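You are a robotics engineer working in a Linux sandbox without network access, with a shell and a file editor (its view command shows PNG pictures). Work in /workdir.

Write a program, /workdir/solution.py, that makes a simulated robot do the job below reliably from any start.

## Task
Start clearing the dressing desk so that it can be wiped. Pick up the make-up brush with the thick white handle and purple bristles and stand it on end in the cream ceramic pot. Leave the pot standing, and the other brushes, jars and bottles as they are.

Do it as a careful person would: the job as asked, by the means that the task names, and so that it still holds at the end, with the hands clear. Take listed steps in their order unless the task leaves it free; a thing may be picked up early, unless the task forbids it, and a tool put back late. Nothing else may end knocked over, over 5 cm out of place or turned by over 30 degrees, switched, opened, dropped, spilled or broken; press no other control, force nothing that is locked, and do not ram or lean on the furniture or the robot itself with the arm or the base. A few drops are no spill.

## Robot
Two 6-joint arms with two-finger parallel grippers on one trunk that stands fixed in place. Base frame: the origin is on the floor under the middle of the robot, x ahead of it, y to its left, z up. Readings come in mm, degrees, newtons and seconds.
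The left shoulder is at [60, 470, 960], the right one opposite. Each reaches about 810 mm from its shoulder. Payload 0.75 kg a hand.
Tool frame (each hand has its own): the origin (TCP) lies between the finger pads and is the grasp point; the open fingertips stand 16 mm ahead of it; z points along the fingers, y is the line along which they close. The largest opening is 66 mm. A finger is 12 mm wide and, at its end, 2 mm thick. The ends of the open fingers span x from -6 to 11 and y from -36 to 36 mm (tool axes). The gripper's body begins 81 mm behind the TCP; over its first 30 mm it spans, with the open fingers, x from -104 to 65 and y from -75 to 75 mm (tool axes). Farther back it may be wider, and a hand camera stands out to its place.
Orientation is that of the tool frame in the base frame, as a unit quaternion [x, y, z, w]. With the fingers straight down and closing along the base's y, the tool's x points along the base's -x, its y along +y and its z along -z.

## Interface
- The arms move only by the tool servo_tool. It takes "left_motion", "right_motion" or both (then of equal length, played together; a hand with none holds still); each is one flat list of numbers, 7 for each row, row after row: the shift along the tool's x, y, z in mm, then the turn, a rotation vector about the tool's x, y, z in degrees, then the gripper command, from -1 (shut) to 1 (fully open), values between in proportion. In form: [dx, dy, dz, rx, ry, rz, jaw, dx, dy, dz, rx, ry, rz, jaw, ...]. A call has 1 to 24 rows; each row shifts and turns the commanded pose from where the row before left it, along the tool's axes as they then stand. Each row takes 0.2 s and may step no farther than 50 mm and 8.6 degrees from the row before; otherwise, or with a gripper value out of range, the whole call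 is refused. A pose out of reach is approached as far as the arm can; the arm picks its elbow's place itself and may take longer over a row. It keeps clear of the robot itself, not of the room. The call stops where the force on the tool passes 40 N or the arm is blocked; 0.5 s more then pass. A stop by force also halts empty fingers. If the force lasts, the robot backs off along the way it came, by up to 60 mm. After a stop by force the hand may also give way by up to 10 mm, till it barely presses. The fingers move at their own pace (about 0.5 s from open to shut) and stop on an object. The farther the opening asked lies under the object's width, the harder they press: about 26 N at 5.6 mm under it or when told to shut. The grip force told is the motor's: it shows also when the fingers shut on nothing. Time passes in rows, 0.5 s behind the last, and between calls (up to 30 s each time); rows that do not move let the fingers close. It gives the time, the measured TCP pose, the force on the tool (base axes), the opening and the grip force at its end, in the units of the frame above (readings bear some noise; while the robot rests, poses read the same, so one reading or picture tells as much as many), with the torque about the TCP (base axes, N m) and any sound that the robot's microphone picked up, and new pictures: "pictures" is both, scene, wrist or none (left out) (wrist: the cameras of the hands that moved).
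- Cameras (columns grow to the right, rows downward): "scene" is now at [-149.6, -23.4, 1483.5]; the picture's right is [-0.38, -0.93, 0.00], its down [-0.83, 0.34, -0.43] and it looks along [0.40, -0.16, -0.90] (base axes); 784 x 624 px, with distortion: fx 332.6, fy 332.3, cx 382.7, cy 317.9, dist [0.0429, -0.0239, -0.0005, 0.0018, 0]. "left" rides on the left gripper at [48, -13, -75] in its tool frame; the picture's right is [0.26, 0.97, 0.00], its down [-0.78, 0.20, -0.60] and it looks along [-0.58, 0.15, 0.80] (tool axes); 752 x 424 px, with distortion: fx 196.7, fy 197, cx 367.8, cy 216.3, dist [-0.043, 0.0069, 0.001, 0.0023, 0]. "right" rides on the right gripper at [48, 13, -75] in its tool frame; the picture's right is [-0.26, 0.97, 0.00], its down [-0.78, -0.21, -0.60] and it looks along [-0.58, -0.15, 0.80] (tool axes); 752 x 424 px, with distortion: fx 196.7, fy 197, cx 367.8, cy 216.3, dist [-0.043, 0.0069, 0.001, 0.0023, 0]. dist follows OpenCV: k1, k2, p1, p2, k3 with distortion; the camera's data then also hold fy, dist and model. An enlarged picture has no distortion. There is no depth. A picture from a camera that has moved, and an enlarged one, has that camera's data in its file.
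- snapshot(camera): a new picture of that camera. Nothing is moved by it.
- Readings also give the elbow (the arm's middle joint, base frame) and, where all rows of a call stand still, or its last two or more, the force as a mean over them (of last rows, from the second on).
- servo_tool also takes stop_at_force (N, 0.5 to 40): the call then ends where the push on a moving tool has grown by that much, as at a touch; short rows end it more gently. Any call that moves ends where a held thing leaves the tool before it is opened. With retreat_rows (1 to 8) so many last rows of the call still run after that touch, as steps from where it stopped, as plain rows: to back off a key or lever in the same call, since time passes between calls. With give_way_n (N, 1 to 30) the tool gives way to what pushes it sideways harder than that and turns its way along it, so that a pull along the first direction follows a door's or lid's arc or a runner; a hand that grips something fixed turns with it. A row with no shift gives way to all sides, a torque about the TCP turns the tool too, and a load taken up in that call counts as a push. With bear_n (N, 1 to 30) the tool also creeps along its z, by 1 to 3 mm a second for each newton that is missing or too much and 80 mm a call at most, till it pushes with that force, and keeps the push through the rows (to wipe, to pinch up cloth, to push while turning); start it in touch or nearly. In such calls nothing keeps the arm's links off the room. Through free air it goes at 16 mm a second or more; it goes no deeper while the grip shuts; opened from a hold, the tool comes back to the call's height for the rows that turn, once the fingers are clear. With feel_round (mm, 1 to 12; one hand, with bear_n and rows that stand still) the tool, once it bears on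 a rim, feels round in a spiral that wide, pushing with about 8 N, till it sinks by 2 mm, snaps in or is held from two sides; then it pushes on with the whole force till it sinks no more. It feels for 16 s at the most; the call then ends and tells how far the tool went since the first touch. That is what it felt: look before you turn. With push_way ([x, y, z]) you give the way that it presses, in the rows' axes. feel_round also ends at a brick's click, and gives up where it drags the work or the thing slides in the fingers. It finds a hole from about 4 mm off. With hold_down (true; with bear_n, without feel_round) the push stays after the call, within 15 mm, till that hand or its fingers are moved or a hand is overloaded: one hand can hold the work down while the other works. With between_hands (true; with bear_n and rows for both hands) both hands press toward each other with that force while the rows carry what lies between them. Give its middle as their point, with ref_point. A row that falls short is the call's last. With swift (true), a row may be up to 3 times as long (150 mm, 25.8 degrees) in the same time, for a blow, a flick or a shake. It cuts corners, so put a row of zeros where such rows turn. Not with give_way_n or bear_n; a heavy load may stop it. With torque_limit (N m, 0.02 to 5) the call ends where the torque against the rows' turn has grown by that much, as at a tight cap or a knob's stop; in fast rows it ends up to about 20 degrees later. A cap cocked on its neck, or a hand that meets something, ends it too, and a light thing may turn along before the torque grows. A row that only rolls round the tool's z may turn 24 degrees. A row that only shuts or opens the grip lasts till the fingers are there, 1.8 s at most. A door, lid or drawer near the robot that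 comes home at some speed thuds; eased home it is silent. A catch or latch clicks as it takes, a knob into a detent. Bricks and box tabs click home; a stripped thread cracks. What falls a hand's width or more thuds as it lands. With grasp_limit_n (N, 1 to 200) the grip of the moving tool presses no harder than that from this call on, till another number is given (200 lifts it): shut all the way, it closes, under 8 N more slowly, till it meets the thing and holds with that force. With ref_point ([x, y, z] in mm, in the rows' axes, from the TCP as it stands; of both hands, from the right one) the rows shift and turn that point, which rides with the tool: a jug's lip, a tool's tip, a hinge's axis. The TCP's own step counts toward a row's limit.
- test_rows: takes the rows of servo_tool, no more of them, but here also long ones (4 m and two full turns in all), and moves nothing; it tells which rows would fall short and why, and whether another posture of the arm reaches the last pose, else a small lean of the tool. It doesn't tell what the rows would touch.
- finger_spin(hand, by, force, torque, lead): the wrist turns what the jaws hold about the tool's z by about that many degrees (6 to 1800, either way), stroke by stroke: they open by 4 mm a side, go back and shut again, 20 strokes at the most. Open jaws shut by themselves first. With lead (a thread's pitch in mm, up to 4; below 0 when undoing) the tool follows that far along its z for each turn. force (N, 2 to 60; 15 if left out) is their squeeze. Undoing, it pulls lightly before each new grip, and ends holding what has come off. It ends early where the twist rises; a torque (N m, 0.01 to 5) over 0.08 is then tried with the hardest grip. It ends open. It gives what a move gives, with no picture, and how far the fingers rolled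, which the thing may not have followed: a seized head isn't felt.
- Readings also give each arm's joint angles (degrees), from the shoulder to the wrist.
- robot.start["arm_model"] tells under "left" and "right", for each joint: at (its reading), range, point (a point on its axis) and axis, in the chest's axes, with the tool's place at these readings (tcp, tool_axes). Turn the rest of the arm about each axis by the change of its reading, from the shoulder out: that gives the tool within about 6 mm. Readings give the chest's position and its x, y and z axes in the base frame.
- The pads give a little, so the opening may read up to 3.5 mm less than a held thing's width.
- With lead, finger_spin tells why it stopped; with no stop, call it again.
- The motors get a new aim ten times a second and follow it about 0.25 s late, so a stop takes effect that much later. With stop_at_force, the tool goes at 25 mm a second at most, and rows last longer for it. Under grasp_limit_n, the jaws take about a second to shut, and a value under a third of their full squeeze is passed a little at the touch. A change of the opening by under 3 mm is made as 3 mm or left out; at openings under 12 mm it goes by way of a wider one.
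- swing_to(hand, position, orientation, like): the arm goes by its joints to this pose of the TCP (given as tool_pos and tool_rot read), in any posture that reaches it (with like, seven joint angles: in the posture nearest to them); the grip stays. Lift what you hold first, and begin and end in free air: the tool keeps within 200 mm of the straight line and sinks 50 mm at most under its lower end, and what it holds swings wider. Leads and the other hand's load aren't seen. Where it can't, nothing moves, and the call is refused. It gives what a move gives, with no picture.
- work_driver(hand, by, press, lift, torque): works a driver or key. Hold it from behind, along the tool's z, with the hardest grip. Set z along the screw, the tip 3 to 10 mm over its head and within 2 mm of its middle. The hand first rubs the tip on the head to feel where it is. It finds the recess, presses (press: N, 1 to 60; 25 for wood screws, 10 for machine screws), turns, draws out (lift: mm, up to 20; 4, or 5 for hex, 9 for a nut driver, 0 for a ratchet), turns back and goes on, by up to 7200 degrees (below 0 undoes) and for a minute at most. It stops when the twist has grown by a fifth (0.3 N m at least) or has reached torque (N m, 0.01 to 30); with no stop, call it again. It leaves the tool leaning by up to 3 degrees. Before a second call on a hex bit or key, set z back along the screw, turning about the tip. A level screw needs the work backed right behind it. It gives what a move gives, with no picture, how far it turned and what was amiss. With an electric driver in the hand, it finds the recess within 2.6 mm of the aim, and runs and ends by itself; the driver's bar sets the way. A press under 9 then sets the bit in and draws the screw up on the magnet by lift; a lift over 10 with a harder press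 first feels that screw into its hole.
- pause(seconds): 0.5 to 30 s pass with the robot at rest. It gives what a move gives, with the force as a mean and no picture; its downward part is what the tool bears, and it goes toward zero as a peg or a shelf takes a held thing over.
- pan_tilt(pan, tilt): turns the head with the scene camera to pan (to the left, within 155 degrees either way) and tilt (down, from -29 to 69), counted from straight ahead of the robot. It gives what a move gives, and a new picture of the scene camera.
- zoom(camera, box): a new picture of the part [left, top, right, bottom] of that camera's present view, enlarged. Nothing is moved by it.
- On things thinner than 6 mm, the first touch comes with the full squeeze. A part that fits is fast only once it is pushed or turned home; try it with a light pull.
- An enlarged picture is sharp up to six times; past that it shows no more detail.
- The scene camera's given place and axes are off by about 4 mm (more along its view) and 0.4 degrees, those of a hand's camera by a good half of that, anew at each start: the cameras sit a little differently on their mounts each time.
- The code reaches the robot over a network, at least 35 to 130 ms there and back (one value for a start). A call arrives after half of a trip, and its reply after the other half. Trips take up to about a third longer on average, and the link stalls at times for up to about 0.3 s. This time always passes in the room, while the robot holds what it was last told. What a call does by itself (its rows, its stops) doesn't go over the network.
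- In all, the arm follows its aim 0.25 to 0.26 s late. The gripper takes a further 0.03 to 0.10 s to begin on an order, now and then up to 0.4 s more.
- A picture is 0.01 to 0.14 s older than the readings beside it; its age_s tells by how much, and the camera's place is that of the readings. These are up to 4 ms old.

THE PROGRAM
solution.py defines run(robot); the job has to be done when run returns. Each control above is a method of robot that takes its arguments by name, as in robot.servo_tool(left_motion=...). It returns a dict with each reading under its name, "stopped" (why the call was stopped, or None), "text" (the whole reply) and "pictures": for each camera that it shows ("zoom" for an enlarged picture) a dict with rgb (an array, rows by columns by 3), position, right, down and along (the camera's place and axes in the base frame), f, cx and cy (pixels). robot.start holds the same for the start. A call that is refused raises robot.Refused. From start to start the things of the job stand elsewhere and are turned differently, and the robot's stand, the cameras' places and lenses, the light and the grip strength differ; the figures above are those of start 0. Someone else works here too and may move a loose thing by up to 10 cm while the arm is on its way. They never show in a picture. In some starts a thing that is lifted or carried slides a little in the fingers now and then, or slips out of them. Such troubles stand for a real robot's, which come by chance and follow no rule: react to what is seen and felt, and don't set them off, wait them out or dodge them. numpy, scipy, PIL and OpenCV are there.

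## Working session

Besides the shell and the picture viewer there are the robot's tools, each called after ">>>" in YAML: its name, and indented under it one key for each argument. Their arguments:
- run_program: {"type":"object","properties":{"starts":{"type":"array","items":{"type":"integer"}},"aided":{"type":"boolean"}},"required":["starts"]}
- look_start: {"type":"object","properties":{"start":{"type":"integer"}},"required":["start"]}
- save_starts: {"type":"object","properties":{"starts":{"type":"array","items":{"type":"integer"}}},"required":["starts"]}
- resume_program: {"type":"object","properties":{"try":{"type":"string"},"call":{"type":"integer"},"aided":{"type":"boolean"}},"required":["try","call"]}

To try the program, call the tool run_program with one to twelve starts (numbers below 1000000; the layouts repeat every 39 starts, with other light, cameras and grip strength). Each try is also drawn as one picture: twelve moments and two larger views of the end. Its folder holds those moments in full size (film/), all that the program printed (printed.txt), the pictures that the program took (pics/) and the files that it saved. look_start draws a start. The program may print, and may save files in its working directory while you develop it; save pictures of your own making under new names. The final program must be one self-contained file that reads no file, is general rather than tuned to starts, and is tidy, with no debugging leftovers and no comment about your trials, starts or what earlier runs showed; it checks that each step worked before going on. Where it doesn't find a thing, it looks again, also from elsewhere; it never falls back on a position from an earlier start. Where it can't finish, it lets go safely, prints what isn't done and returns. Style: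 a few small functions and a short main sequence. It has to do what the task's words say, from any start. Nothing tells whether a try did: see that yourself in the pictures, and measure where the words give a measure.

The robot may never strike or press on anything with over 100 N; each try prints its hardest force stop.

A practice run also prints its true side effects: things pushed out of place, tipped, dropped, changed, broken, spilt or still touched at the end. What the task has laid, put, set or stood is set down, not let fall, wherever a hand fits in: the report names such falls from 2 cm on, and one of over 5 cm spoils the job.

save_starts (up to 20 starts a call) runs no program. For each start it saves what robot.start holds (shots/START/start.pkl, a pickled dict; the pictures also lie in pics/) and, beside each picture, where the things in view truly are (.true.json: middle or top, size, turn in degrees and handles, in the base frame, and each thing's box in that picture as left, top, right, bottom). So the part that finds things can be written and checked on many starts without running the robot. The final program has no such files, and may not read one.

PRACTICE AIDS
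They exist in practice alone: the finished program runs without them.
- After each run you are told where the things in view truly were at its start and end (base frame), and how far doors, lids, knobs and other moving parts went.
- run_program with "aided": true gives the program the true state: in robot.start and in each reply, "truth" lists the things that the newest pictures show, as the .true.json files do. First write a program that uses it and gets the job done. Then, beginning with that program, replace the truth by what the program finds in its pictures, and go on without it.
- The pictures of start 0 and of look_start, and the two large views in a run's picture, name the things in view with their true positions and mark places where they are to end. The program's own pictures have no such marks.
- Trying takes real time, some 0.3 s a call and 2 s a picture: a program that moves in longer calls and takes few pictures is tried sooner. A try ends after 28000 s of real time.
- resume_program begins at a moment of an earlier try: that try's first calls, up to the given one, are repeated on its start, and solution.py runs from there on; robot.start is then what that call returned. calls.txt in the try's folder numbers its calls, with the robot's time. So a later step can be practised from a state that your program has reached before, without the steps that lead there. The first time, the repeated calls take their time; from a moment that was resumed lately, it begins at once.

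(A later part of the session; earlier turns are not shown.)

>>> run_program:
  starts: [0,3,5,7,9,12,16,26]

```text
start 0: the program ran to its end; ended at 44 s after 41 calls; force stops 0; side effects: blush brush is still touched; picture: runs/007_start0/film.png
truly, at the start (base frame, mm): blush brush middle [481.0, 22.0, 757.0], turned 160.0 degrees; brush pot middle [416.0, -127.0, 798.0], turned 135.0 degrees; lotion pump middle [533.0, -38.0, 907.0], slid to -0.0 (shut 0.0, open 9.0); face powder jar lid middle [476.0, 84.0, 791.0], turned -100.0 degrees; toner cap middle [518.0, -117.0, 903.0], turned -90.0 degrees; eyeliner pen middle [341.0, 149.0, 754.0], turned -34.0 degrees; lip brush middle [395.0, 33.0, 753.0], turned 153.0 degrees; face powder jar middle [476.0, 84.0, 769.0], turned -100.0 degrees; eyeliner pen cap middle [307.0, 169.0, 754.0], turned -30.0 degrees; cleansing balm jar lid middle [498.0, 157.0, 790.0], turned -90.0 degrees; powder brush middle [418.0, 200.0, 757.0], turned 120.0 degrees; lotion pump bottle middle [531.0, -38.0, 822.0], turned -90.0 degrees; cleansing balm jar middle [498.0, 157.0, 767.0], turned -90.0 degrees; face cream jar lid middle [496.0, 230.0, 793.0], turned -70.0 degrees; toner bottle middle [518.0, -117.0, 827.0], turned -90.0 degrees; face cream jar middle [496.0, 230.0, 770.0], turned -70.0 degrees
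truly, at the end (base frame, mm): blush brush middle [357.0, 18.0, 915.0], turned 157.0 degrees; brush pot middle [416.0, -127.0, 798.0], turned 135.0 degrees; lotion pump middle [533.0, -38.0, 907.0], slid to -0.0 (shut 0.0, open 9.0); toner cap middle [518.0, -117.0, 903.0], turned -90.0 degrees; lotion pump bottle middle [531.0, -38.0, 822.0], turned -90.0 degrees; lip brush middle [395.0, 33.0, 753.0], turned 153.0 degrees; face powder jar lid middle [476.0, 84.0, 791.0], turned -100.0 degrees; eyeliner pen middle [341.0, 149.0, 754.0], turned -34.0 degrees; toner bottle middle [518.0, -117.0, 827.0], turned -90.0 degrees; eyeliner pen cap middle [307.0, 169.0, 754.0], turned -30.0 degrees; face powder jar middle [476.0, 84.0, 769.0], turned -100.0 degrees; powder brush middle [418.0, 200.0, 757.0], turned 120.0 degrees; cleansing balm jar lid middle [498.0, 157.0, 790.0], turned -90.0 degrees; cleansing balm jar middle [498.0, 157.0, 767.0], turned -90.0 degrees; face cream jar lid middle [496.0, 230.0, 793.0], turned -70.0 degrees; lip liner middle [371.0, 290.0, 754.0], turned -173.0 degrees
truly, parts that move: lotion pump slides from 0 (shut) to 9 (open) mm: -0 at the start, -0 to -0 on the way, -0 at the end
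0, -1.5, 5.5]
   brush [479.   12.9 759.1] [ 93.2 -36.2   2.2] 0.8 d [-1.4 -1.1 -0.1] local [48.2  2.2 54.3] [84.3  0.5 53.8]
 21.6 left  [423.8  32.8 766.9] err [ 1.4 -2.1  2.9] [-0.3  0.3 -0.2] lag [-0.19, 0.87, -0.14, 0.57, -0.32, -0.46] w 23.0 F [-5.7, 7.8, 6.8]
 23.7 left  [424.   32.6 767.5] grip 0 12.0 25.4
 24.7 left  [422.4  35.  776. ] err [-1.6  2.4 -6.5] [ 0.5 -0.8  0.2] lag [0.0, -2.03, 0.53, 0.32, -0.16, -0.34] w 12.0 F [5.8, -9.0, -10.1]
 26.0 left  [400.1  43.7 821.7] err [ 1.  -0.3  1.3] [-0.   0.  -0.2] lag [-0.21, -1.99, 0.74, -0.02, 0.11, 0.1] w 12.0 F [9.8, -14.0, -9.2]
 28.4 left  [300.1  27.5 904.3] err [-0.5  1.4  2.7] [ 0.1  0.3 -0.1] lag [-0.09, -1.51, 0.41, 0.14, -0.11, 0.01] w 12.0 F [5.1, -13.7, -6.6]
 30.6 right [ 325.   -62.4 1053.5] err [-3.  -2.4 -1.5] [ 0.2  0.3 -0.3] lag [-0.33, 1.07, -1.32, 0.28, 0.32, -0.45] w 49.9 F [-7.0, -16.1, -7.7]
 33.0 right [349.9 -34.6 985.1] err [ 2.4  0.1 -4.5] [ 0.5 -0.3  0.1] lag [-0.32, 0.46, 0.78, 0.83, -0.33, -0.61] w 49.9 F [3.0, 4.1, 6.2]
   brush [387.2   4.  920. ] [ 87.9 -32.4  34.9] 0.67 d [33.7  2.2  1.6] local [-61.3  11.7  57.2] [-73.9   6.3 -67.1]
 34.7 right [394.6 -24.2 970.6] err [-1.2  0.5 -0.3] [-0.3  0.6  0.1] lag [-0.24, 0.54, -0.62, 0.2, 0.12, -0.41] w 49.9 F [-21.4, -16.0, -4.9]
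   brush [386.3   4.8 916.9] [ 88.3 -31.3  34.8] 0.67 d [-0.9  0.9 -3.2] local [-18.2  -1.2  53.5] [-70.4   1.5 -71. ]
 36.0 right [407.2 -15.1 947.7] err [ 1.6  0.2 -1.4] [-0.2 -0.1  0. ] lag [0.23, 0.4, -0.54, -0.37, -0.21, -0.27] w 49.9 F [-19.0, -17.7, -2.7]
 36.8 right [406.3 -16.  946.9] err [ 0.7 -0.7 -2.2] [0.2 0.1 0.1] lag [0.32, -1.63, 0.49, -0.33, 0.14, 0.28] w 49.9 F [16.0, 13.4, 0.4]
 37.6 right [404.4 -15.  947.2] err [-1.2  0.3 -1.9] [0.1 0.2 0.4] lag [0.24, -1.75, 0.32, 0.22, -0.45, -0.03] w 49.9 F [8.7, 6.5, -2.9]
   brush [386.3   4.7 924.8] [ 87.  -29.9  39.2] 0.66 d [-0.1  0.1  8.3] local [ 2.1  4.8 26.1] [-67.8   3.4 -73.5]
 38.7 right [414.1  -8.1 938.4] err [-0.9 -1.5 -2.2] [0.5 0.4 0.3] lag [0.26, 0.36, -0.34, -0.15, -0.37, 0.04] w 49.9 F [-21.6, -20.6, -3.2]
 39.4 right [414.9  -6.  938.8] err [-0.1  0.6 -1.8] [-0.   0.2  0.2] lag [0.26, -1.66, 0.53, 0.13, -0.41, -0.37] w 49.9 F [19.3, 17.5, 2.0]
   brush [386.5   5.4 927.1] [ 86.3 -28.4  41.8] 0.61 d [0.1 0.8 2.5] local [16.4  2.1 15.8] [-69.1   2.8 -72.3]
 41.6 right [414.8  -6.7 940.1] grip 0 20.0 25.9
TROUBLE the fingers missed the brush
SURVEY [514.7  15.1 756.7] [ 93.7 -35.1   0. ] 0.69 [ 420.7 -128.1  845. ] 0.6

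start 3: the program ran to its end; ended at 46 s after 41 calls; force stops 0; side effects: blush brush is still touched; picture: runs/007_start3/film.png
truly, at the start (base frame, mm): blush brush middle [481.0, -29.0, 757.0], turned 160.0 degrees; brush pot middle [272.0, -132.0, 798.0], turned 63.0 degrees; eyeliner pen cap middle [307.0, 119.0, 754.0], turned -30.0 degrees; eyeliner pen middle [341.0, 99.0, 754.0], turned -34.0 degrees; face powder jar lid middle [476.0, 34.0, 791.0], turned -100.0 degrees; lotion pump middle [533.0, -89.0, 907.0], slid to -0.0 (shut 0.0, open 9.0); powder brush middle [418.0, 150.0, 757.0], turned 120.0 degrees; lip brush middle [395.0, -17.0, 753.0], turned 153.0 degrees; tissue pack middle [556.0, -412.0, 1144.0], turned -89.0 degrees; cleansing balm jar lid middle [498.0, 106.0, 790.0], turned -90.0 degrees; face powder jar middle [476.0, 34.0, 769.0], turned -100.0 degrees; lip liner middle [371.0, 240.0, 754.0], turned -173.0 degrees; face cream jar lid middle [496.0, 180.0, 793.0], turned -70.0 degrees; toner cap middle [518.0, -167.0, 903.0], turned -90.0 degrees; cleansing balm jar middle [498.0, 106.0, 767.0], turned -90.0 degrees; foundation cap middle [492.0, 233.0, 804.0], turned -84.0 degrees
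truly, at the end (base frame, mm): blush brush middle [334.0, -46.0, 913.0], turned 159.0 degrees; brush pot middle [272.0, -132.0, 798.0], turned 63.0 degrees; lotion pump middle [533.0, -89.0, 907.0], slid to -0.0 (shut 0.0, open 9.0); toner cap middle [518.0, -167.0, 903.0], turned -90.0 degrees; lotion pump bottle middle [531.0, -88.0, 822.0], turned -90.0 degrees; lip brush middle [395.0, -17.0, 753.0], turned 153.0 degrees; eyeliner pen middle [341.0, 99.0, 754.0], turned -34.0 degrees; toner bottle middle [518.0, -167.0, 827.0], turned -90.0 degrees; eyeliner pen cap middle [307.0, 119.0, 754.0], turned -30.0 degrees; face powder jar lid middle [476.0, 34.0, 791.0], turned -100.0 degrees; face powder jar middle [476.0, 34.0, 769.0], turned -100.0 degrees; powder brush middle [418.0, 150.0, 757.0], turned 120.0 degrees; cleansing balm jar lid middle [498.0, 106.0, 790.0], turned -90.0 degrees; cleansing balm jar middle [498.0, 106.0, 767.0], turned -90.0 degrees; lip liner middle [371.0, 240.0, 754.0], turned -173.0 degrees; face cream jar lid middle [496.0, 180.0, 793.0], turned -70.0 degrees
truly, parts that move: lotion pump slides from 0 (shut) to 9 (open) mm: -0 at the start, -0 to -0 on the way, -0 at the end
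]
 21.9 left  [423.8  -9.2 778.5] err [-0.6 -1.3 -0.4] [-0.2 -0.4  0.1] lag [-0.2, 0.69, -0.03, 1.17, -0.59, -1.18] w 23.0 F [-9.0, 16.5, 5.7]
   brush [483.1 -24.9 757.6] [ 95.8 -28.7  -0.1] 0.78 d [ 0.5 -0.   0.1] local [48.9 -1.8 56. ] [84.2  0.2 53.9]
 23.3 left  [426.8  -9.4 766.1] err [ 1.8 -1.9  2.2] [-0.3  0.5 -0.4] lag [0.08, 0.68, 0.77, 0.86, -0.41, -0.67] w 23.0 F [-0.8, -0.9, 8.0]
 25.6 left  [427.3  -9.2 766.5] grip 0 11.8 29.7
 26.6 left  [425.8  -7.  773.8] err [-1.5  2.2 -7.7] [ 0.6 -0.8  0.1] lag [0.0, -2.19, 0.67, 0.17, -0.17, -0.05] w 11.8 F [8.1, -12.9, -9.5]
 28.0 left  [399.2   1.1 818.5] err [-2.7  0.9 -0.3] [-0.2 -0.2 -0.1] lag [-0.02, -1.79, -0.1, -0.19, 0.62, 0.46] w 11.8 F [10.0, -17.1, -8.5]
 30.6 left  [285.7 -21.2 901.4] err [ 1.   1.5 -0.2] [0.6 0.3 0.1] lag [-0.05, -1.92, 0.45, 0.03, -0.06, -0.04] w 11.8 F [5.5, -16.4, -7.3]
 32.8 right [ 310.5 -109.4 1055.2] err [-1.6 -0.7  0.2] [ 0.2  0.1 -0.4] lag [-0.31, 0.7, -0.5, 0.32, -0.15, -0.02] w 49.9 F [-6.5, -14.4, -6.5]
 35.4 right [336.5 -85.1 983.8] err [ 2.2 -1.  -2. ] [ 0.2 -0.5 -0. ] lag [-0.19, 0.58, 0.41, 0.72, -0.13, -0.18] w 49.9 F [1.0, 1.8, 7.2]
   brush [360.4 -64.8 916.9] [ 84.2 -39.6  36.6] 0.82 d [ 20.8 -18.4   2.5] local [-50.5  -8.8  51.8] [-69.3   0.8 -72.1]
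 36.8 right [365.1 -95.  967. ] err [-0.5 -1.4 -1.1] [0.3 0.3 0.2] lag [-0.08, 0.53, -0.54, -0.28, -0.11, -0.25] w 49.9 F [-14.2, -10.3, -2.8]
   brush [359.  -65.8 918. ] [ 82.9 -40.4  38.5] 0.73 d [-1.5 -1.1  1.2] local [-15.    1.4  49.5] [-68.6  -0.2 -72.8]
 38.2 right [376.3 -85.7 950.6] err [ 1.5  1.6 -0.6] [ 0.3 -0.2 -0.2] lag [-0.06, 0.15, 0.22, 0.19, -0.62, -0.54] w 49.9 F [-11.3, -10.2, 0.7]
 39.0 right [376.5 -86.7 948.6] err [ 1.7  0.6 -2.6] [ 0.1 -0.1  0. ] lag [-0.09, -1.84, 0.68, 0.37, -0.4, -0.45] w 49.9 F [14.7, 11.6, -0.2]
 39.9 right [374.5 -86.9 949.8] err [-0.3  0.4 -1.4] [0.3 0.2 0.5] lag [0.06, -2.13, 0.91, 0.46, -0.05, -0.29] w 49.9 F [15.7, 12.8, -2.4]
   brush [358.6 -64.8 919.4] [ 82.9 -41.   38.1] 0.75 d [-0.4  0.9  1.3] local [ 0.7  1.8 33. ] [-70.5  -0.4 -70.9]
 41.1 right [385.5 -78.4 934.2] err [-0.3  1.4 -0.6] [-0.1 -0.   0.1] lag [-0.28, 0.47, -0.37, 0.42, -0.26, -0.51] w 49.9 F [-13.3, -11.5, 0.0]
   brush [359.6 -60.9 919.4] [ 84.4 -36.2  39.6] 0.61 d [1.2 4.4 0.2] local [14.5  3.1 19.9] [-71.4   5.3 -69.8]
 43.5 right [385.5 -79.1 933.4] grip 0 20.2 30.3
TROUBLE the fingers missed the brush
SURVEY [478.5 -69.8 756.7] [ 92.4 -38.3   0. ] 0.65 [ 264.4 -132.   845. ] 0.79

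start 5: the program ran to its end; ended at 46 s after 42 calls; force stops 0; side effects: blush brush is still touched; picture: runs/007_start5/film.png
truly, at the start (base frame, mm): blush brush middle [531.0, -29.0, 757.0], turned 160.0 degrees; brush pot middle [316.0, -162.0, 798.0], turned 95.0 degrees; eyeliner pen cap middle [357.0, 119.0, 754.0], turned -30.0 degrees; eyeliner pen middle [391.0, 99.0, 754.0], turned -34.0 degrees; face powder jar lid middle [526.0, 34.0, 791.0], turned -100.0 degrees; powder brush middle [468.0, 149.0, 757.0], turned 120.0 degrees; cleansing balm jar lid middle [548.0, 106.0, 790.0], turned -90.0 degrees; lip brush middle [445.0, -17.0, 753.0], turned 153.0 degrees; lotion pump middle [583.0, -89.0, 907.0], slid to -0.0 (shut 0.0, open 9.0); face powder jar middle [526.0, 34.0, 769.0], turned -100.0 degrees; face cream jar lid middle [546.0, 180.0, 793.0], turned -70.0 degrees; lip liner middle [421.0, 240.0, 754.0], turned -173.0 degrees; cleansing balm jar middle [548.0, 106.0, 767.0], turned -90.0 degrees; foundation cap middle [542.0, 233.0, 804.0], turned -84.0 degrees; lip liner cap middle [454.0, 245.0, 754.0], turned -172.0 degrees; face cream jar middle [546.0, 180.0, 770.0], turned -70.0 degrees
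truly, at the end (base frame, mm): blush brush middle [376.0, -53.0, 922.0], turned 155.0 degrees; brush pot middle [316.0, -162.0, 798.0], turned 95.0 degrees; lotion pump middle [583.0, -89.0, 907.0], slid to -0.0 (shut 0.0, open 9.0); toner cap middle [568.0, -167.0, 903.0], turned -90.0 degrees; lotion pump bottle middle [581.0, -88.0, 822.0], turned -90.0 degrees; toner bottle middle [568.0, -167.0, 827.0], turned -90.0 degrees; lip brush middle [448.0, -15.0, 754.0], turned 63.0 degrees; eyeliner pen middle [391.0, 99.0, 754.0], turned -34.0 degrees; eyeliner pen cap middle [357.0, 119.0, 754.0], turned -30.0 degrees; face powder jar lid middle [526.0, 34.0, 791.0], turned -100.0 degrees; face powder jar middle [526.0, 34.0, 769.0], turned -100.0 degrees; powder brush middle [468.0, 149.0, 757.0], turned 120.0 degrees; cleansing balm jar lid middle [548.0, 106.0, 790.0], turned -90.0 degrees; cleansing balm jar middle [548.0, 106.0, 767.0], turned -90.0 degrees; lip liner middle [421.0, 240.0, 754.0], turned -173.0 degrees; face cream jar lid middle [546.0, 180.0, 793.0], turned -70.0 degrees
truly, parts that move: lotion pump slides from 0 (shut) to 9 (open) mm: -0 at the start, -0 to -0 on the way, -0 at the end
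left  [472.5  -9.6 779.1] err [ 0.6 -1.1  3.4] [-0.4  0.1  0. ] lag [-0.09, 0.93, 0.48, 0.77, -0.32, -0.85] w 23.2 F [2.8, -5.5, 5.0]
 23.2 left  [472.9  -6.4 774.7] err [ 1.   2.1 -1. ] [ 0.4 -0.1  0. ] lag [-0.22, 0.86, 0.45, 0.51, -0.07, -0.73] w 23.2 F [1.3, -0.7, 4.7]
 24.0 left  [471.2  -7.9 774.4] err [-0.7  0.6 -1.3] [-0.1 -0.3 -0.3] lag [-0.3, -1.38, -0.63, 0.18, -0.33, 0.14] w 23.2 F [-0.1, 0.9, -6.2]
   brush [530.5 -23.8 756.6] [ 96.  -27.4   5.6] 0.77 d [-0.2  1.2  0.8] local [50.  -0.6 53.7] [86.4  0.7 50.4]
 25.4 left  [472.4  -9.9 764.7] err [ 0.4 -2.8  5.1] [-0.5  0.6 -0.3] lag [-0.19, 1.05, 0.36, -0.04, -0.05, 0.26] w 23.0 F [5.2, -6.8, 6.6]
 27.6 left  [472.5  -9.4 764.8] grip 0 12.0 23.7
 28.6 left  [470.5  -7.2 773. ] err [-2.   2.2 -6.8] [ 0.6 -0.8  0.3] lag [0.07, -2.05, 0.66, 0.09, -0.42, -0.13] w 12.0 F [11.1, -15.9, -10.0]
 30.0 left  [446.    0.3 816.8] err [-0.5  0.7  0.2] [ 0.3 -0.1 -0.2] lag [-0.06, -2.02, 0.7, -0.27, -0.18, -0.1] w 12.0 F [13.6, -19.0, -8.9]
 32.8 left  [322.9 -23.8 905.1] err [0.3 0.1 3.5] [-0.2  0.2 -0.2] lag [-0.16, -1.58, 0.58, 0.23, -0.38, -0.26] w 12.0 F [5.4, -17.9, -5.4]
 34.9 right [ 349.6 -112.6 1053.7] err [-0.4 -2.6 -1.3] [ 0.4  0.  -0.3] lag [-0.53, 0.81, -0.97, 0.6, 0.09, -0.39] w 49.9 F [-9.4, -13.6, -7.3]
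 37.3 right [371.4 -86.5 990.4] err [ 2.1 -0.6 -1.3] [ 0.  -0.2  0.3] lag [-0.35, 0.58, 0.6, 0.7, -0.36, -0.58] w 49.9 F [3.3, 2.1, 7.2]
   brush [404.7 -71.5 917.5] [ 87.4 -36.4  32.2] 0.79 d [ 28.6 -22.1  -3.2] local [-60.9 -13.9  53.4] [-74.9   1.3 -66.2]
 39.1 right [ 412.6 -101.1  966.3] err [-0.8 -0.1 -1.6] [-0.3  0.   0.1] lag [-0.3, 0.77, -1.16, 0.32, 0.73, -0.18] w 49.9 F [-18.9, -10.7, -4.4]
   brush [400.9 -72.2 918.9] [ 86.3 -35.9  35.4] 0.68 d [-3.8 -0.6  1.7] local [-12.5   0.2  49.2] [-68.5   2.2 -72.8]
 40.2 right [420.2 -93.3 951.8] err [ 1.2 -0.2  0.6] [ 0.  -0.3 -0.4] lag [0.14, 0.79, -1.01, -0.09, -0.35, -0.02] w 49.9 F [-16.3, -12.1, -2.9]
   brush [401.  -72.8 923. ] [ 84.8 -36.4  38.6] 0.62 d [-0.1 -0.7  4.4] local [ 2.4  1.2 31.9] [-68.6   0.3 -72.8]
 41.4 right [429.6 -85.5 937.3] err [ 0.7  0.8 -1.3] [ 0.  -0.2  0.1] lag [0.06, 0.65, -0.96, -0.18, -0.14, 0.12] w 49.9 F [-17.4, -12.5, -1.2]
   brush [402.5 -68.4 922.4] [ 80.2 -44.5  39.8] 0.56 d [ 1.   3.6 -0.5] local [15.5  2.8 19.9] [-66.5  -7.2 -74.3]
 43.8 right [429.4 -85.5 936.9] grip 0 19.6 24.2
TROUBLE the fingers missed the brush
SURVEY [453.2 -49.2 756.7] [-93.4  35.8   0. ] 0.66 [ 308.9 -167.6  845. ] 0.73

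start 7: the program ran to its end; ended at 66 s after 62 calls; force stops 0; side effects: none; picture: runs/007_start7/film.png
truly, at the start (base frame, mm): blush brush middle [481.0, -28.0, 757.0], turned 160.0 degrees; brush pot middle [296.0, -126.0, 798.0], turned 64.0 degrees; toner cap middle [518.0, -167.0, 903.0], turned -90.0 degrees; lotion pump middle [533.0, -88.0, 907.0], slid to -0.0 (shut 0.0, open 9.0); face powder jar lid middle [476.0, 34.0, 791.0], turned -100.0 degrees; eyeliner pen middle [341.0, 99.0, 754.0], turned -34.0 degrees; cleansing balm jar lid middle [498.0, 107.0, 790.0], turned -90.0 degrees; eyeliner pen cap middle [307.0, 119.0, 754.0], turned -30.0 degrees; tissue pack middle [556.0, -412.0, 1144.0], turned -89.0 degrees; powder brush middle [418.0, 150.0, 757.0], turned 120.0 degrees; toner bottle middle [518.0, -167.0, 827.0], turned -90.0 degrees; face powder jar middle [476.0, 34.0, 769.0], turned -100.0 degrees; face cream jar lid middle [496.0, 180.0, 793.0], turned -70.0 degrees; lip brush middle [395.0, -17.0, 753.0], turned 153.0 degrees; cleansing balm jar middle [498.0, 107.0, 767.0], turned -90.0 degrees; foundation cap middle [492.0, 233.0, 804.0], turned -84.0 degrees
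truly, at the end (base frame, mm): blush brush middle [310.0, -120.0, 825.0], turned 112.0 degrees; brush pot middle [296.0, -126.0, 798.0], turned 64.0 degrees; lip liner middle [371.0, 240.0, 754.0], turned -173.0 degrees; lip balm middle [399.0, 285.0, 757.0], turned -174.0 degrees; toner cap middle [518.0, -167.0, 903.0], turned -90.0 degrees; eyeliner brush middle [404.0, 333.0, 753.0], turned -37.0 degrees; lip liner cap middle [404.0, 245.0, 754.0], turned -172.0 degrees; tissue pack middle [556.0, -412.0, 1144.0], turned -89.0 degrees; lip balm cap middle [423.0, 290.0, 757.0], turned -169.0 degrees; eyeliner pen cap middle [307.0, 119.0, 754.0], turned -30.0 degrees; foundation cap middle [492.0, 233.0, 804.0], turned -84.0 degrees; eyebrow brush middle [449.0, 269.0, 756.0], turned -85.0 degrees; eyebrow pencil cap middle [405.0, 427.0, 755.0], turned 54.0 degrees; eyeshadow brush middle [442.0, 335.0, 755.0], turned 157.0 degrees; eyebrow pencil middle [432.0, 412.0, 755.0], turned 58.0 degrees; eyeliner pen middle [341.0, 99.0, 754.0], turned -34.0 degrees
truly, parts that move: lotion pump slides from 0 (shut) to 9 (open) mm: -0 at the start, -0 to -0 on the way, -0 at the end
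13.1 -0.3 19.5] [-73.9  -0.8 -67.4]
 40.8 right [375.6 -57.1 949.2] grip 0 14.0 19.9
 42.9 left  [284.9 -24.6 907. ] grip 40 40.0 0.0
 44.5 left  [242.2  -4.2 942.1] err [ 0.9  0.  -0.8] [0.2 0.5 0.1] lag [-0.08, -1.63, 0.33, -1.13, 0.02, 0.92] w 40.0 F [3.1, -18.1, -5.7]
 46.8 left  [ 236.2  291.  1053.3] err [-3.8  1.   3.3] [-1.3  0.2  0.1] lag [0.66, -0.2, 0.23, -0.67, 0.16, 0.43] w 40.0 F [3.3, -10.7, 4.1]
   brush [352.1 -40.7 931.6] [ 78.3 -42.8  45.1] 0.77 d [ 0.6  0.  -0.8] local [13.3  0.4 19.7] [-69.    4.  -72.3]
 48.5 right [ 376.5  -58.8 1004.5] err [ 0.9 -1.7 -4.7] [ 0.6 -0.2  0.4] lag [0.17, -1.68, -0.69, 0.2, 0.26, -0.01] w 14.0 F [-0.4, -0.3, -8.8]
 51.1 right [ 297.1 -126.4 1001.4] err [-0.8 -0.5  2.9] [-0.2 -0.2  0.5] lag [0.01, -1.28, 0.41, -0.16, -0.64, -0.22] w 14.0 F [6.5, 16.9, 1.8]
   brush [ 297.1 -126.4  966.4] [17.6 -0.6 98.4] 0.83 d [ 0.3 -0.5 -1.5] local [13.9 -0.1 21.1] [-73.5   1.8 -67.8]
   pot [ 285.8 -126.7  843.4] 0.47 foot [-2.9  0.8 43.7]
 52.3 right [ 299.3 -126.2  978.2] err [-1.2  0.   0.5] [-0.2 -0.6  0.2] lag [-0.51, 0.79, 0.05, 0.41, -0.56, -0.65] w 14.0 F [-0.4, 2.9, 6.9]
   brush [ 303.  -127.4  940.1] [19.6 -0.9 98.1] 0.82 d [ 3.8 -1.1 -3.1] local [12.7 -0.9 26. ] [-75.3   1.2 -65.7]
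   pot [ 287.8 -124.6  840.6] 0.47 foot [-0.5 -2.1 20.5]
 53.9 right [ 302.5 -125.3  931.9] err [ 1.5 -1.6 -0.7] [ 0.5 -0.3 -0.1] lag [-0.38, 0.61, 0.44, -0.0, -0.85, 0.17] w 14.0 F [0.2, 2.6, 6.0]
 54.6 right [ 299.9 -122.2  932.8] err [-1.1  1.5  0.2] [-0.4  0.1 -0. ] lag [-0.01, -1.35, 0.04, 0.15, -0.62, -0.18] w 14.0 F [3.4, 10.3, -4.8]
   pot [ 285.8 -125.4  845.3] 0.53 foot [  0.6   2.9 -29.4]
 55.9 right [ 298.1 -124.7  898.6] err [-1.  -0.1  1.4] [-0.2 -0.2  0. ] lag [-0.2, 0.91, 0.19, -0.03, -0.62, -0.08] w 14.0 F [1.6, 2.7, 6.1]
 57.6 right [ 299.2 -125.7  868.8] err [ 0.1 -1.1 -1.4] [ 0.1 -0.2 -0.1] lag [-0.25, 0.79, 0.17, 0.18, -0.55, -0.25] w 14.0 F [0.1, 4.7, 6.5]
 59.8 right [ 299.9 -126.3  869.3] grip 30 30.2 0.1
 61.9 right [ 256.8 -123.6  924.6] err [-0.6 -1.3 -0.2] [ 0.2 -0.3  0. ] lag [-0.05, -1.38, -0.64, 0.67, -0.09, -0.72] w 30.2 F [1.6, -1.1, -9.2]
 63.0 right [ 255.5 -123.6  983.9] err [-1.3  0.  -0.7] [ 0.1  0.1 -0.1] lag [-0.28, -1.44, -0.69, 0.56, 0.11, -0.71] w 30.2 F [0.6, -1.1, -9.3]
 64.9 right [ 237.7 -291.  1052.7] err [-2.3 -1.   2.7] [-0.4 -0.6  0.1] lag [-1.16, -0.6, 0.25, 1.05, -0.26, -1.32] w 30.2 F [3.3, 10.4, 4.1]
SURVEY [432.9 284.9 756.7] [98.4 17.8  0. ] 0.7 [ 288.5 -128.4  845. ] 0.74

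start 9: the program ran to its end; ended at 54 s after 47 calls; force stops 1, the hardest at 40 N; side effects: blush brush is still touched; picture: runs/007_start9/film.png
truly, at the start (base frame, mm): blush brush middle [481.0, -79.0, 757.0], turned 160.0 degrees; brush pot middle [305.0, -188.0, 798.0], turned -39.0 degrees; tissue pack middle [556.0, -462.0, 1144.0], turned -89.0 degrees; toner cap middle [518.0, -217.0, 903.0], turned -90.0 degrees; lotion pump middle [533.0, -139.0, 907.0], slid to -0.0 (shut 0.0, open 9.0); toner bottle middle [518.0, -217.0, 827.0], turned -90.0 degrees; eyebrow pencil cap middle [405.0, 377.0, 755.0], turned 54.0 degrees; lotion pump bottle middle [531.0, -138.0, 822.0], turned -90.0 degrees; eyebrow pencil middle [432.0, 362.0, 755.0], turned 58.0 degrees; curtain middle [556.0, 509.0, 1209.0], its own corners [[598.0, 643.0, 770.0], [635.0, 342.0, 767.0], [640.0, 290.0, 1900.0], [609.0, 700.0, 1900.0]], 5% lying open; lipstick cap middle [665.0, 785.0, 800.0], turned -73.0 degrees; lipstick middle [665.0, 785.0, 782.0], turned -73.0 degrees; pencil drawer middle [300.0, 391.0, 691.0], slid to 68.0 (shut 0.0, open 190.0); lip brush middle [395.0, -67.0, 753.0], turned 153.0 degrees; eyeliner brush middle [404.0, 283.0, 753.0], turned -37.0 degrees; face powder jar lid middle [476.0, -16.0, 791.0], turned -100.0 degrees
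truly, at the end (base frame, mm): blush brush middle [314.0, -71.0, 918.0], turned 155.0 degrees; brush pot middle [305.0, -188.0, 798.0], turned -39.0 degrees; eyeliner pen cap middle [307.0, 69.0, 754.0], turned -30.0 degrees; eyeliner pen middle [341.0, 49.0, 754.0], turned -34.0 degrees; lip brush middle [395.0, -67.0, 753.0], turned 153.0 degrees; lotion pump middle [533.0, -139.0, 907.0], slid to -0.0 (shut 0.0, open 9.0); face powder jar lid middle [476.0, -16.0, 791.0], turned -100.0 degrees; toner cap middle [518.0, -217.0, 903.0], turned -90.0 degrees; face powder jar middle [476.0, -16.0, 769.0], turned -100.0 degrees; lotion pump bottle middle [531.0, -138.0, 822.0], turned -90.0 degrees; powder brush middle [418.0, 100.0, 757.0], turned 120.0 degrees; toner bottle middle [518.0, -217.0, 827.0], turned -90.0 degrees; cleansing balm jar lid middle [498.0, 56.0, 790.0], turned -90.0 degrees; cleansing balm jar middle [498.0, 56.0, 767.0], turned -90.0 degrees; lip liner middle [371.0, 190.0, 754.0], turned -173.0 degrees; face cream jar lid middle [496.0, 130.0, 793.0], turned -70.0 degrees
truly, parts that move: lotion pump slides from 0 (shut) to 9 (open) mm: -0 at the start, -0 to -0 on the way, -0 at the end; pencil drawer slides from 0 (shut) to 190 (open) mm: 68 at the start, 68 to 68 on the way, 68 at the end
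760.8] grip 0 11.8 33.2
 32.1 left  [435.6 -42.9 771.2] err [-1.4  1.5 -4.6] [ 0.2 -0.5  0.2] lag [-0.0, -1.71, 0.33, 0.02, 0.15, 0.05] w 11.8 F [11.5, -22.7, -10.1]
 33.5 left  [411.1 -37.4 813.3] err [-0.1  0.5 -0.9] [ 0.  -0.1 -0.1] lag [-0.15, -1.74, 0.35, -0.23, 0.26, -0.15] w 11.8 F [11.9, -20.2, -8.5]
 36.4 left  [283.6 -24.3 905.9] err [-0.5 -0.4  4.3] [-0.3  0.5 -0.2] lag [-0.03, -1.26, 0.28, -0.16, -0.54, 0.12] w 11.8 F [3.2, -16.8, -6.1]
 38.4 right [ 311.4 -109.2 1048.1] err [-0.1  0.8 -6.9] [ 0.7  0.3 -0.6] lag [-0.38, -0.14, -0.74, 0.58, 0.29, -0.49] w 50.0 F [-7.1, -14.4, -6.9]
 41.0 right [331.5 -85.7 987.6] err [ 2.6  0.3 -5.3] [ 0.2 -0.2  0.4] lag [-0.28, -0.03, 0.42, 0.68, 0.09, -0.52] w 50.0 F [1.9, 1.9, 5.4]
   brush [317.1 -68.5 930. ] [ 58.5 -58.9  55.8] 0.82 d [-22.1 -21.   10.4] local [ -7.  -15.9  51. ] [-42.4 -13.1 -89.6]
 42.8 right [304.8 -89.3 980.1] err [ 0.7  0.1 -3.5] [ 0.5 -0.2 -0.1] lag [0.07, -1.9, 0.55, 0.06, -0.47, 0.13] w 50.0 F [10.4, 12.8, 2.2]
 43.8 right [304.6 -89.2 983.2] err [ 0.5  0.2 -0.4] [-0.1 -0.3 -0.1] lag [-0.2, -1.9, 0.45, 0.58, -0.15, -0.38] w 50.0 F [9.2, 12.5, 1.3]
   brush [314.5 -69.4 925.4] [ 45.8 -62.2  63.5] 0.81 d [-3.9 -1.2 -3.8] local [-13.2  -4.5  53.3] [-60.   -4.7 -79.9]
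 45.2 right [312.7 -86.9 957.9] err [ 0.5  0.4 -6.1] [ 0.7 -0.1  0. ] lag [0.08, -0.24, 0.56, -0.08, -0.43, 0.05] w 50.0 F [0.5, -0.5, 5.4]
 46.0 right [312.1 -88.4 957.8] err [-0.1 -1.1 -6.2] [ 0.9 -0.4 -0.1] lag [-0.25, -2.04, 0.41, 0.91, 0.14, -0.64] w 50.0 F [9.3, 13.7, -0.2]
 46.8 right [311.7 -87.  964. ] err [-0.5  0.3  0. ] [0.  0.  0.1] lag [-0.31, -2.05, -0.43, 0.88, -0.5, -0.81] w 50.0 F [-0.3, -0.5, -7.4]
   brush [312.5 -69.8 927.5] [ 44.1 -60.   66.7] 0.85 d [-2.1 -0.1  2.4] local [ 1.  -0.2 32.3] [-68.    2.2 -73.3]
 48.1 right [327.  -91.5 946.2] err [ 1.3 -1.5 -6.2] [ 0.5 -0.2 -0.7] lag [-0.16, 0.03, -0.81, -0.03, -0.03, -0.15] w 50.0 F [-8.9, -10.2, -0.9]
 48.9 right [325.8 -89.9 948.5] err [ 0.1  0.1 -3.9] [ 0.5 -0.1  0. ] lag [0.04, -1.96, -0.68, 0.57, 0.09, -0.03] w 50.0 F [-0.3, -1.7, -8.9]
 49.7 right [325.6 -89.8 951.6] err [-0.1  0.2 -0.8] [-0.  -0.1  0.1] lag [-0.2, -2.01, 0.36, 0.74, -0.25, -0.52] w 50.0 F [8.9, 14.6, 0.8]
   brush [312.3 -68.8 932.7] [ 51.1 -55.2  65.8] 0.83 d [0.5 1.5 5.1] local [15.5  3.4 14.4] [-74.1   7.  -66.8]
 52.3 right [325.1 -90.5 949.7] grip 0 0.0 25.7
TROUBLE the fingers missed the brush
SURVEY [371.1 -51.9 756.7] [-88.4  46.7   0. ] 0.68 [ 297.7 -182.8  845. ] 0.79

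start 12: the program ran to its end; ended at 78 s after 70 calls; force stops 0; side effects: none; picture: runs/007_start12/film.png
truly, at the start (base frame, mm): blush brush middle [481.0, -78.0, 757.0], turned 160.0 degrees; brush pot middle [328.0, -243.0, 798.0], turned 95.0 degrees; tissue pack middle [556.0, -462.0, 1144.0], turned -89.0 degrees; toner cap middle [518.0, -217.0, 903.0], turned -90.0 degrees; lotion pump middle [533.0, -138.0, 907.0], slid to -0.0 (shut 0.0, open 9.0); toner bottle middle [518.0, -217.0, 827.0], turned -90.0 degrees; eyebrow pencil cap middle [405.0, 377.0, 755.0], turned 54.0 degrees; eyebrow pencil middle [432.0, 362.0, 755.0], turned 58.0 degrees; lotion pump bottle middle [531.0, -138.0, 822.0], turned -90.0 degrees; curtain middle [559.0, 507.0, 1209.0], its own corners [[608.0, 637.0, 770.0], [624.0, 335.0, 767.0], [640.0, 290.0, 1900.0], [609.0, 700.0, 1900.0]], 5% lying open; lipstick cap middle [665.0, 785.0, 800.0], turned -73.0 degrees; pencil drawer middle [300.0, 391.0, 691.0], slid to 68.0 (shut 0.0, open 190.0); lipstick middle [665.0, 785.0, 782.0], turned -73.0 degrees; eyeliner brush middle [404.0, 283.0, 753.0], turned -37.0 degrees; lip brush middle [395.0, -67.0, 753.0], turned 153.0 degrees; eyeshadow brush middle [442.0, 285.0, 755.0], turned 157.0 degrees
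truly, at the end (base frame, mm): blush brush middle [322.0, -223.0, 825.0], turned -58.0 degrees; brush pot middle [320.0, -238.0, 798.0], turned 82.0 degrees; toner cap middle [518.0, -217.0, 903.0], turned -90.0 degrees; lip balm middle [399.0, 235.0, 757.0], turned -174.0 degrees; eyeliner brush middle [404.0, 283.0, 753.0], turned -37.0 degrees; lip liner middle [371.0, 190.0, 754.0], turned -173.0 degrees; eyebrow pencil cap middle [405.0, 377.0, 755.0], turned 54.0 degrees; lip balm cap middle [423.0, 240.0, 757.0], turned -169.0 degrees; lip liner cap middle [404.0, 195.0, 754.0], turned -172.0 degrees; lotion pump middle [533.0, -138.0, 907.0], slid to -0.0 (shut 0.0, open 9.0); eyebrow pencil middle [432.0, 362.0, 755.0], turned 58.0 degrees; eyebrow brush middle [449.0, 219.0, 756.0], turned -85.0 degrees; eyeshadow brush middle [442.0, 285.0, 755.0], turned 157.0 degrees; foundation cap middle [492.0, 183.0, 804.0], turned -84.0 degrees; tissue pack middle [556.0, -462.0, 1144.0], turned -89.0 degrees; toner bottle middle [518.0, -217.0, 827.0], turned -90.0 degrees
truly, parts that move: lotion pump slides from 0 (shut) to 9 (open) mm: -0 at the start, -0 to -0 on the way, -0 at the end; pencil drawer slides from 0 (shut) to 190 (open) mm: 68 at the start, 68 to 68 on the way, 68 at the end
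0]
 57.1 left  [ 234.2  291.7 1048.3] err [-5.8  1.7 -1.7] [-1.   0.3  0.3] lag [1.6, -1.16, -0.81, -1.92, 0.17, 2.09] w 40.0 F [2.5, -9.1, 3.7]
   brush [342.7 -66.2 927.9] [ 63.6 -46.3  61.7] 0.83 d [-4.6 -1.3  5.4] local [20.1  1.7  8. ] [-82.    3.8 -57.1]
 58.9 right [365.9 -84.5 999.6] err [ 0.9 -1.7 -3.1] [ 0.9 -0.1 -0.1] lag [0.1, -1.88, -0.16, 0.3, -0.51, 0.29] w 14.4 F [0.2, -0.4, -8.9]
 60.7 right [ 368.3 -236.4  995.1] err [-0.7  0.4  5.7] [-0.6 -0.6  0.5] lag [-0.32, -1.09, 0.49, -0.13, -0.61, -0.06] w 14.3 F [7.7, 12.8, 0.9]
   brush [ 353.7 -236.1  967. ] [28.6 -6.8 95.6] 0.82 d [-0.8 -3.3  0. ] local [20.5 -1.6  7.6] [-81.3  -3.  -58.1]
   pot [ 325.5 -234.   839.8] 0.38 foot [ 5.2  3.4 50.3]
 62.2 right [ 365.7 -238.7  963.1] err [ 1.5 -0.2 -1.4] [-0.2 -0.2  0. ] lag [0.35, 0.47, 0.24, 0.16, 0.06, -0.1] w 14.3 F [1.5, 1.0, 7.3]
 63.0 right [ 363.9 -238.3  963.5] err [-0.3  0.2 -1. ] [-0.1 -0.2 -0.3] lag [0.21, -1.43, -0.74, 0.8, 0.46, -0.6] w 14.3 F [1.2, -1.3, -9.1]
   brush [ 347.4 -237.6  935.8] [42.4 -7.9 90.2] 0.83 d [-0.4  0.6 -0.2] local [21.  -1.1  7.5] [-88.8  -4.5 -45.8]
   pot [ 320.9 -219.6  833.5] 0.47 foot [ -7.7 -11.6  29.7]
 64.9 right [ 373.5 -228.2  908.1] err [ 1.6 -1.1 -0.5] [ 0.1 -0.2 -0.2] lag [0.1, 0.5, 0.35, 0.24, -0.27, 0.1] w 14.3 F [-0.7, 2.7, 7.0]
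   pot [ 324.  -209.   833.6] 0.48 foot [ -1.1 -12.2 -25.8]
 66.5 right [ 377.5 -217.4  869.5] err [ 2.5 -0.9  0.8] [ 0.4 -0.3 -0.3] lag [0.34, 0.42, -0.1, -0.17, -0.85, 0.7] w 14.3 F [-6.0, -10.6, 5.7]
 67.3 right [ 376.4 -214.6  869.7] err [1.4 1.9 1. ] [-0.2 -0.3  0.3] lag [0.26, -1.56, 0.77, 0.68, -0.92, 0.17] w 14.3 F [10.0, 10.1, -5.3]
 68.1 right [ 375.  -215.6  870. ] err [0.  0.9 1.3] [-0.4  0.   0.3] lag [-0.09, -1.32, 0.76, 0.57, -0.67, -0.35] w 14.3 F [6.5, 12.2, -2.5]
 69.8 right [ 383.  -213.9  855.9] err [ 8.   2.6 14.2] [-1.4 -2.1 -0. ] lag [0.33, 2.15, 0.97, 1.89, -0.6, -0.24] w 14.4 F [4.8, -0.1, 20.3]
 72.1 right [ 383.4 -215.2  855.9] grip 30 30.2 0.1
 74.2 right [ 340.4 -216.   911.3] err [ 1.1 -3.3  1.1] [ 0.6 -0.4 -0.3] lag [0.26, -1.22, -0.17, 0.68, -0.38, -0.07] w 30.2 F [1.7, 1.2, -8.3]
 75.4 right [ 338.2 -215.6  970.4] err [-2.2  0.4 -0.9] [ 0.2 -0.   0.2] lag [-0.59, -1.45, -0.6, 0.84, -0.14, -1.01] w 30.2 F [2.2, 0.6, -9.4]
 77.0 right [ 237.7 -291.3 1050.4] err [-2.3 -1.3  0.4] [-0.3 -0.  -0.1] lag [-0.35, -0.79, 0.14, 0.8, -0.05, -1.01] w 30.2 F [5.4, 9.0, 4.2]
SURVEY [448.4 259.  756.7] [98.  19.7  0. ] 0.67 [ 320.6 -230.7  845. ] 0.51

start 16: the program crashed; ended at 0 s after 1 calls; force stops 0; side effects: none; picture: runs/007_start16/film.png
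truly, at the start (base frame, mm): blush brush middle [531.0, -29.0, 757.0], turned 160.0 degrees; brush pot middle [317.0, -54.0, 798.0], turned 75.0 degrees; toner cap middle [568.0, -167.0, 903.0], turned -90.0 degrees; lotion pump middle [583.0, -89.0, 907.0], slid to -0.0 (shut 0.0, open 9.0); toner bottle middle [568.0, -167.0, 827.0], turned -90.0 degrees; eyeliner pen cap middle [357.0, 119.0, 754.0], turned -30.0 degrees; lotion pump bottle middle [581.0, -88.0, 822.0], turned -90.0 degrees; eyeliner pen middle [391.0, 99.0, 754.0], turned -34.0 degrees; tissue pack middle [606.0, -412.0, 1144.0], turned -89.0 degrees; lip brush middle [445.0, -17.0, 753.0], turned 153.0 degrees; lip liner middle [421.0, 240.0, 754.0], turned -173.0 degrees; powder brush middle [468.0, 149.0, 757.0], turned 120.0 degrees; face powder jar lid middle [526.0, 34.0, 791.0], turned -100.0 degrees; cleansing balm jar lid middle [548.0, 106.0, 790.0], turned -90.0 degrees; lip liner cap middle [454.0, 245.0, 754.0], turned -172.0 degrees; face cream jar lid middle [546.0, 180.0, 793.0], turned -70.0 degrees
truly, at the end (base frame, mm): blush brush middle [531.0, -29.0, 757.0], turned 160.0 degrees; brush pot middle [317.0, -54.0, 798.0], turned 75.0 degrees; toner cap middle [568.0, -167.0, 903.0], turned -90.0 degrees; lotion pump middle [583.0, -89.0, 907.0], slid to -0.0 (shut 0.0, open 9.0); toner bottle middle [568.0, -167.0, 827.0], turned -90.0 degrees; eyeliner pen cap middle [357.0, 119.0, 754.0], turned -30.0 degrees; lotion pump bottle middle [581.0, -88.0, 822.0], turned -90.0 degrees; eyeliner pen middle [391.0, 99.0, 754.0], turned -34.0 degrees; tissue pack middle [606.0, -412.0, 1144.0], turned -89.0 degrees; lip brush middle [445.0, -17.0, 753.0], turned 153.0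 degrees; lip liner middle [421.0, 240.0, 754.0], turned -173.0 degrees; powder brush middle [468.0, 149.0, 757.0], turned 120.0 degrees; face powder jar lid middle [526.0, 34.0, 791.0], turned -100.0 degrees; cleansing balm jar lid middle [548.0, 106.0, 790.0], turned -90.0 degrees; lip liner cap middle [454.0, 245.0, 754.0], turned -172.0 degrees; face cream jar lid middle [546.0, 180.0, 793.0], turned -70.0 degrees
truly, parts that move: lotion pump slides from 0 (shut) to 9 (open) mm: -0 at the start, -0 to -0 on the way, -0 at the end
Traceback (most recent call last):
  File "solution.py", line 457, in run
    arm.move(pointing([240, arm.pose[1, 3], 1060], -10 * arm.sign, 70))
    ~~~~~~~~^^^^^^^^^^^^^^^^^^^^^^^^^^^^^^^^^^^^^^^^^^^^^^^^^^^^^^^^^^^
  File "solution.py", line 310, in move
    free = self.send([self.forward(aim) for aim in steps[1:] + leads * (abs(changes) > 2e-4)])
  File "solution.py", line 297, in send
    reply = self.robot.servo_tool(**{self.side + "_motion": [float(v) for v in rows[first:first + 7 * 24]]})
Refused: 1.003030303030303 is not a number from -1 to 1

start 26: the program ran to its end; ended at 71 s after 64 calls; force stops 0; side effects: none; picture: runs/007_start26/film.png
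truly, at the start (base frame, mm): blush brush middle [531.0, -78.0, 757.0], turned 160.0 degrees; brush pot middle [468.0, -201.0, 798.0], turned -142.0 degrees; toner cap middle [568.0, -217.0, 903.0], turned -90.0 degrees; lotion pump middle [583.0, -138.0, 907.0], slid to -0.0 (shut 0.0, open 9.0); eyeliner pen cap middle [357.0, 69.0, 754.0], turned -30.0 degrees; eyeliner pen middle [391.0, 49.0, 754.0], turned -34.0 degrees; toner bottle middle [568.0, -217.0, 827.0], turned -90.0 degrees; tissue pack middle [606.0, -462.0, 1144.0], turned -89.0 degrees; lip liner middle [421.0, 190.0, 754.0], turned -173.0 degrees; powder brush middle [468.0, 100.0, 757.0], turned 120.0 degrees; lotion pump bottle middle [581.0, -138.0, 822.0], turned -90.0 degrees; face powder jar lid middle [526.0, -16.0, 791.0], turned -100.0 degrees; lip liner cap middle [454.0, 195.0, 754.0], turned -172.0 degrees; face cream jar lid middle [546.0, 130.0, 793.0], turned -70.0 degrees; cleansing balm jar lid middle [548.0, 57.0, 790.0], turned -90.0 degrees; lip brush middle [445.0, -67.0, 753.0], turned 153.0 degrees
truly, at the end (base frame, mm): blush brush middle [482.0, -197.0, 825.0], turned 92.0 degrees; brush pot middle [468.0, -201.0, 798.0], turned -142.0 degrees; lip liner middle [421.0, 190.0, 754.0], turned -173.0 degrees; eyeliner brush middle [454.0, 283.0, 753.0], turned -37.0 degrees; lip balm middle [449.0, 235.0, 757.0], turned -174.0 degrees; toner cap middle [568.0, -217.0, 903.0], turned -90.0 degrees; eyebrow pencil cap middle [455.0, 377.0, 755.0], turned 54.0 degrees; lip balm cap middle [473.0, 240.0, 757.0], turned -169.0 degrees; lip liner cap middle [454.0, 195.0, 754.0], turned -172.0 degrees; pencil drawer middle [350.0, 391.0, 691.0], slid to 68.0 (shut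 0.0, open 190.0); eyebrow pencil middle [482.0, 362.0, 755.0], turned 58.0 degrees; eyebrow brush middle [499.0, 219.0, 756.0], turned -85.0 degrees; eyeshadow brush middle [492.0, 285.0, 755.0], turned 157.0 degrees; eyeliner pen cap middle [357.0, 69.0, 754.0], turned -30.0 degrees; foundation cap middle [542.0, 183.0, 804.0], turned -84.0 degrees; lotion pump middle [583.0, -138.0, 907.0], slid to -0.0 (shut 0.0, open 9.0)
truly, parts that move: lotion pump slides from 0 (shut) to 9 (open) mm: -0 at the start, -0 to -0 on the way, -0 at the end; pencil drawer slides from 0 (shut) to 190 (open) mm: 68 at the start, 68 to 68 on the way, 68 at the end
16, 0.34, -0.08, 0.37, -1.08, -0.46] w 50.1 F [-16.7, -12.0, -1.5]
   brush [382.8 -45.8 922.9] [ 82.3 -40.4  39.9] 0.7 d [-0.2  0.8 -0.5] local [16.  -0.4 20.3] [-70.4   0.5 -71. ]
 45.1 right [410.7 -61.2 939.2] grip 0 14.6 26.0
 47.3 left  [320.4 -24.2 908.1] grip 40 39.8 0.0
 48.9 left  [277.3  -2.5 942.2] err [ 0.5  0.8 -1.4] [0.4 0.1 0.5] lag [-0.05, -1.65, 0.45, -0.55, -0.21, 0.53] w 39.8 F [4.5, -16.5, -5.9]
 51.4 left  [ 236.9  292.2 1052.4] err [-3.1  2.2  2.4] [-1.5  0.5 -0.6] lag [0.49, 0.19, -0.33, -0.4, 0.7, 0.79] w 39.8 F [2.3, -11.6, 4.4]
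   brush [384.7 -47.1 922.7] [ 64.8 -46.4  60.4] 0.7 d [ 0.1 -1.9  1.9] local [16.4 -0.6 17.6] [-48.3   0.7 -87.6]
 53.2 right [411.1 -61.5 993.9] err [ 0.4 -0.3 -5.3] [0.6 0.2 0.4] lag [0.11, -1.97, -0.39, -0.07, 0.09, 0.08] w 14.3 F [-1.7, -0.4, -9.6]
 55.8 right [ 468.1 -192.9 1002.2] err [1.  1.7 3.7] [-0.5  0.   0.2] lag [-0.02, -1.88, 1.07, -0.89, -0.52, 0.76] w 14.3 F [11.8, 13.7, 0.7]
   brush [ 465.6 -192.1  965.3] [ 7.8 -0.8 99.7] 0.83 d [ 0.8  0.9 -3. ] local [17.7  0.3 20.4] [-66.3   0.8 -74.9]
   pot [ 471.4 -189.8  855.1] 0.53 foot [-12.2  -1.6  30. ]
 57.1 right [ 481.5 -190.5  992. ] err [ 1.1 -0.4 -0.2] [-0.1 -0.2 -0.3] lag [-0.02, 0.57, -0.55, -0.64, -0.19, -0.13] w 14.3 F [-12.3, -10.3, -3.1]
   brush [ 480.4 -189.9  953.8] [ 8.9  0.6 99.6] 0.85 d [ 1.5  0.2 -1.2] local [17.3  0.6 22.3] [-67.3   1.2 -74. ]
   pot [ 474.4 -190.   850.7] 0.53 foot [-1.2 -0.4 22.9]
 58.7 right [ 482.9 -189.4  945.5] err [-0.2  0.9  1.5] [-0.2 -0.1 -0.3] lag [-0.2, 0.75, 0.47, -0.65, -0.38, 0.61] w 14.3 F [2.7, 4.0, 6.2]
   pot [ 467.  -187.6  852.2] 0.56 foot [  7.5  -1.6 -25. ]
 60.4 right [ 475.2 -187.1  905.6] err [-0.5  0.8  0.1] [-0.1 -0.1  0.1] lag [-0.02, 0.76, 0.41, -0.44, -0.4, 0.21] w 14.3 F [2.7, 1.8, 4.7]
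 62.0 right [ 475.8 -187.3  877.4] err [ 0.1  0.6 -1.1] [ 0.   0.1 -0.3] lag [-0.15, 0.54, 0.62, -0.57, -0.49, 0.62] w 14.3 F [-2.1, 1.1, 6.2]
 64.4 right [ 475.8 -187.6  877.9] grip 30 30.3 0.1
 66.5 right [ 432.6 -185.5  933.3] err [-1.6 -1.8 -0.7] [-0.1  0.3  0.3] lag [0.25, -1.03, -0.14, 0.03, 0.53, -0.35] w 30.3 F [10.5, 10.9, -4.0]
 67.6 right [ 431.1 -186.   991.9] err [-1.5 -0.5 -1.4] [ 0.6  0.3 -0.1] lag [-0.3, -1.6, -0.32, 0.21, -0.19, -0.4] w 30.3 F [-0.4, -0.3, -8.6]
 69.5 right [ 239.4 -291.9 1054.1] err [-0.6 -1.9  4.1] [-0.4 -0.9  0.7] lag [-0.4, -0.58, 0.27, 0.43, -0.09, -0.68] w 30.3 F [5.5, 8.4, 5.0]
SURVEY [501.8 250.8 756.7] [98.1 19.6  0. ] 0.67 [ 476.7 -196.5  845. ] 0.66
```

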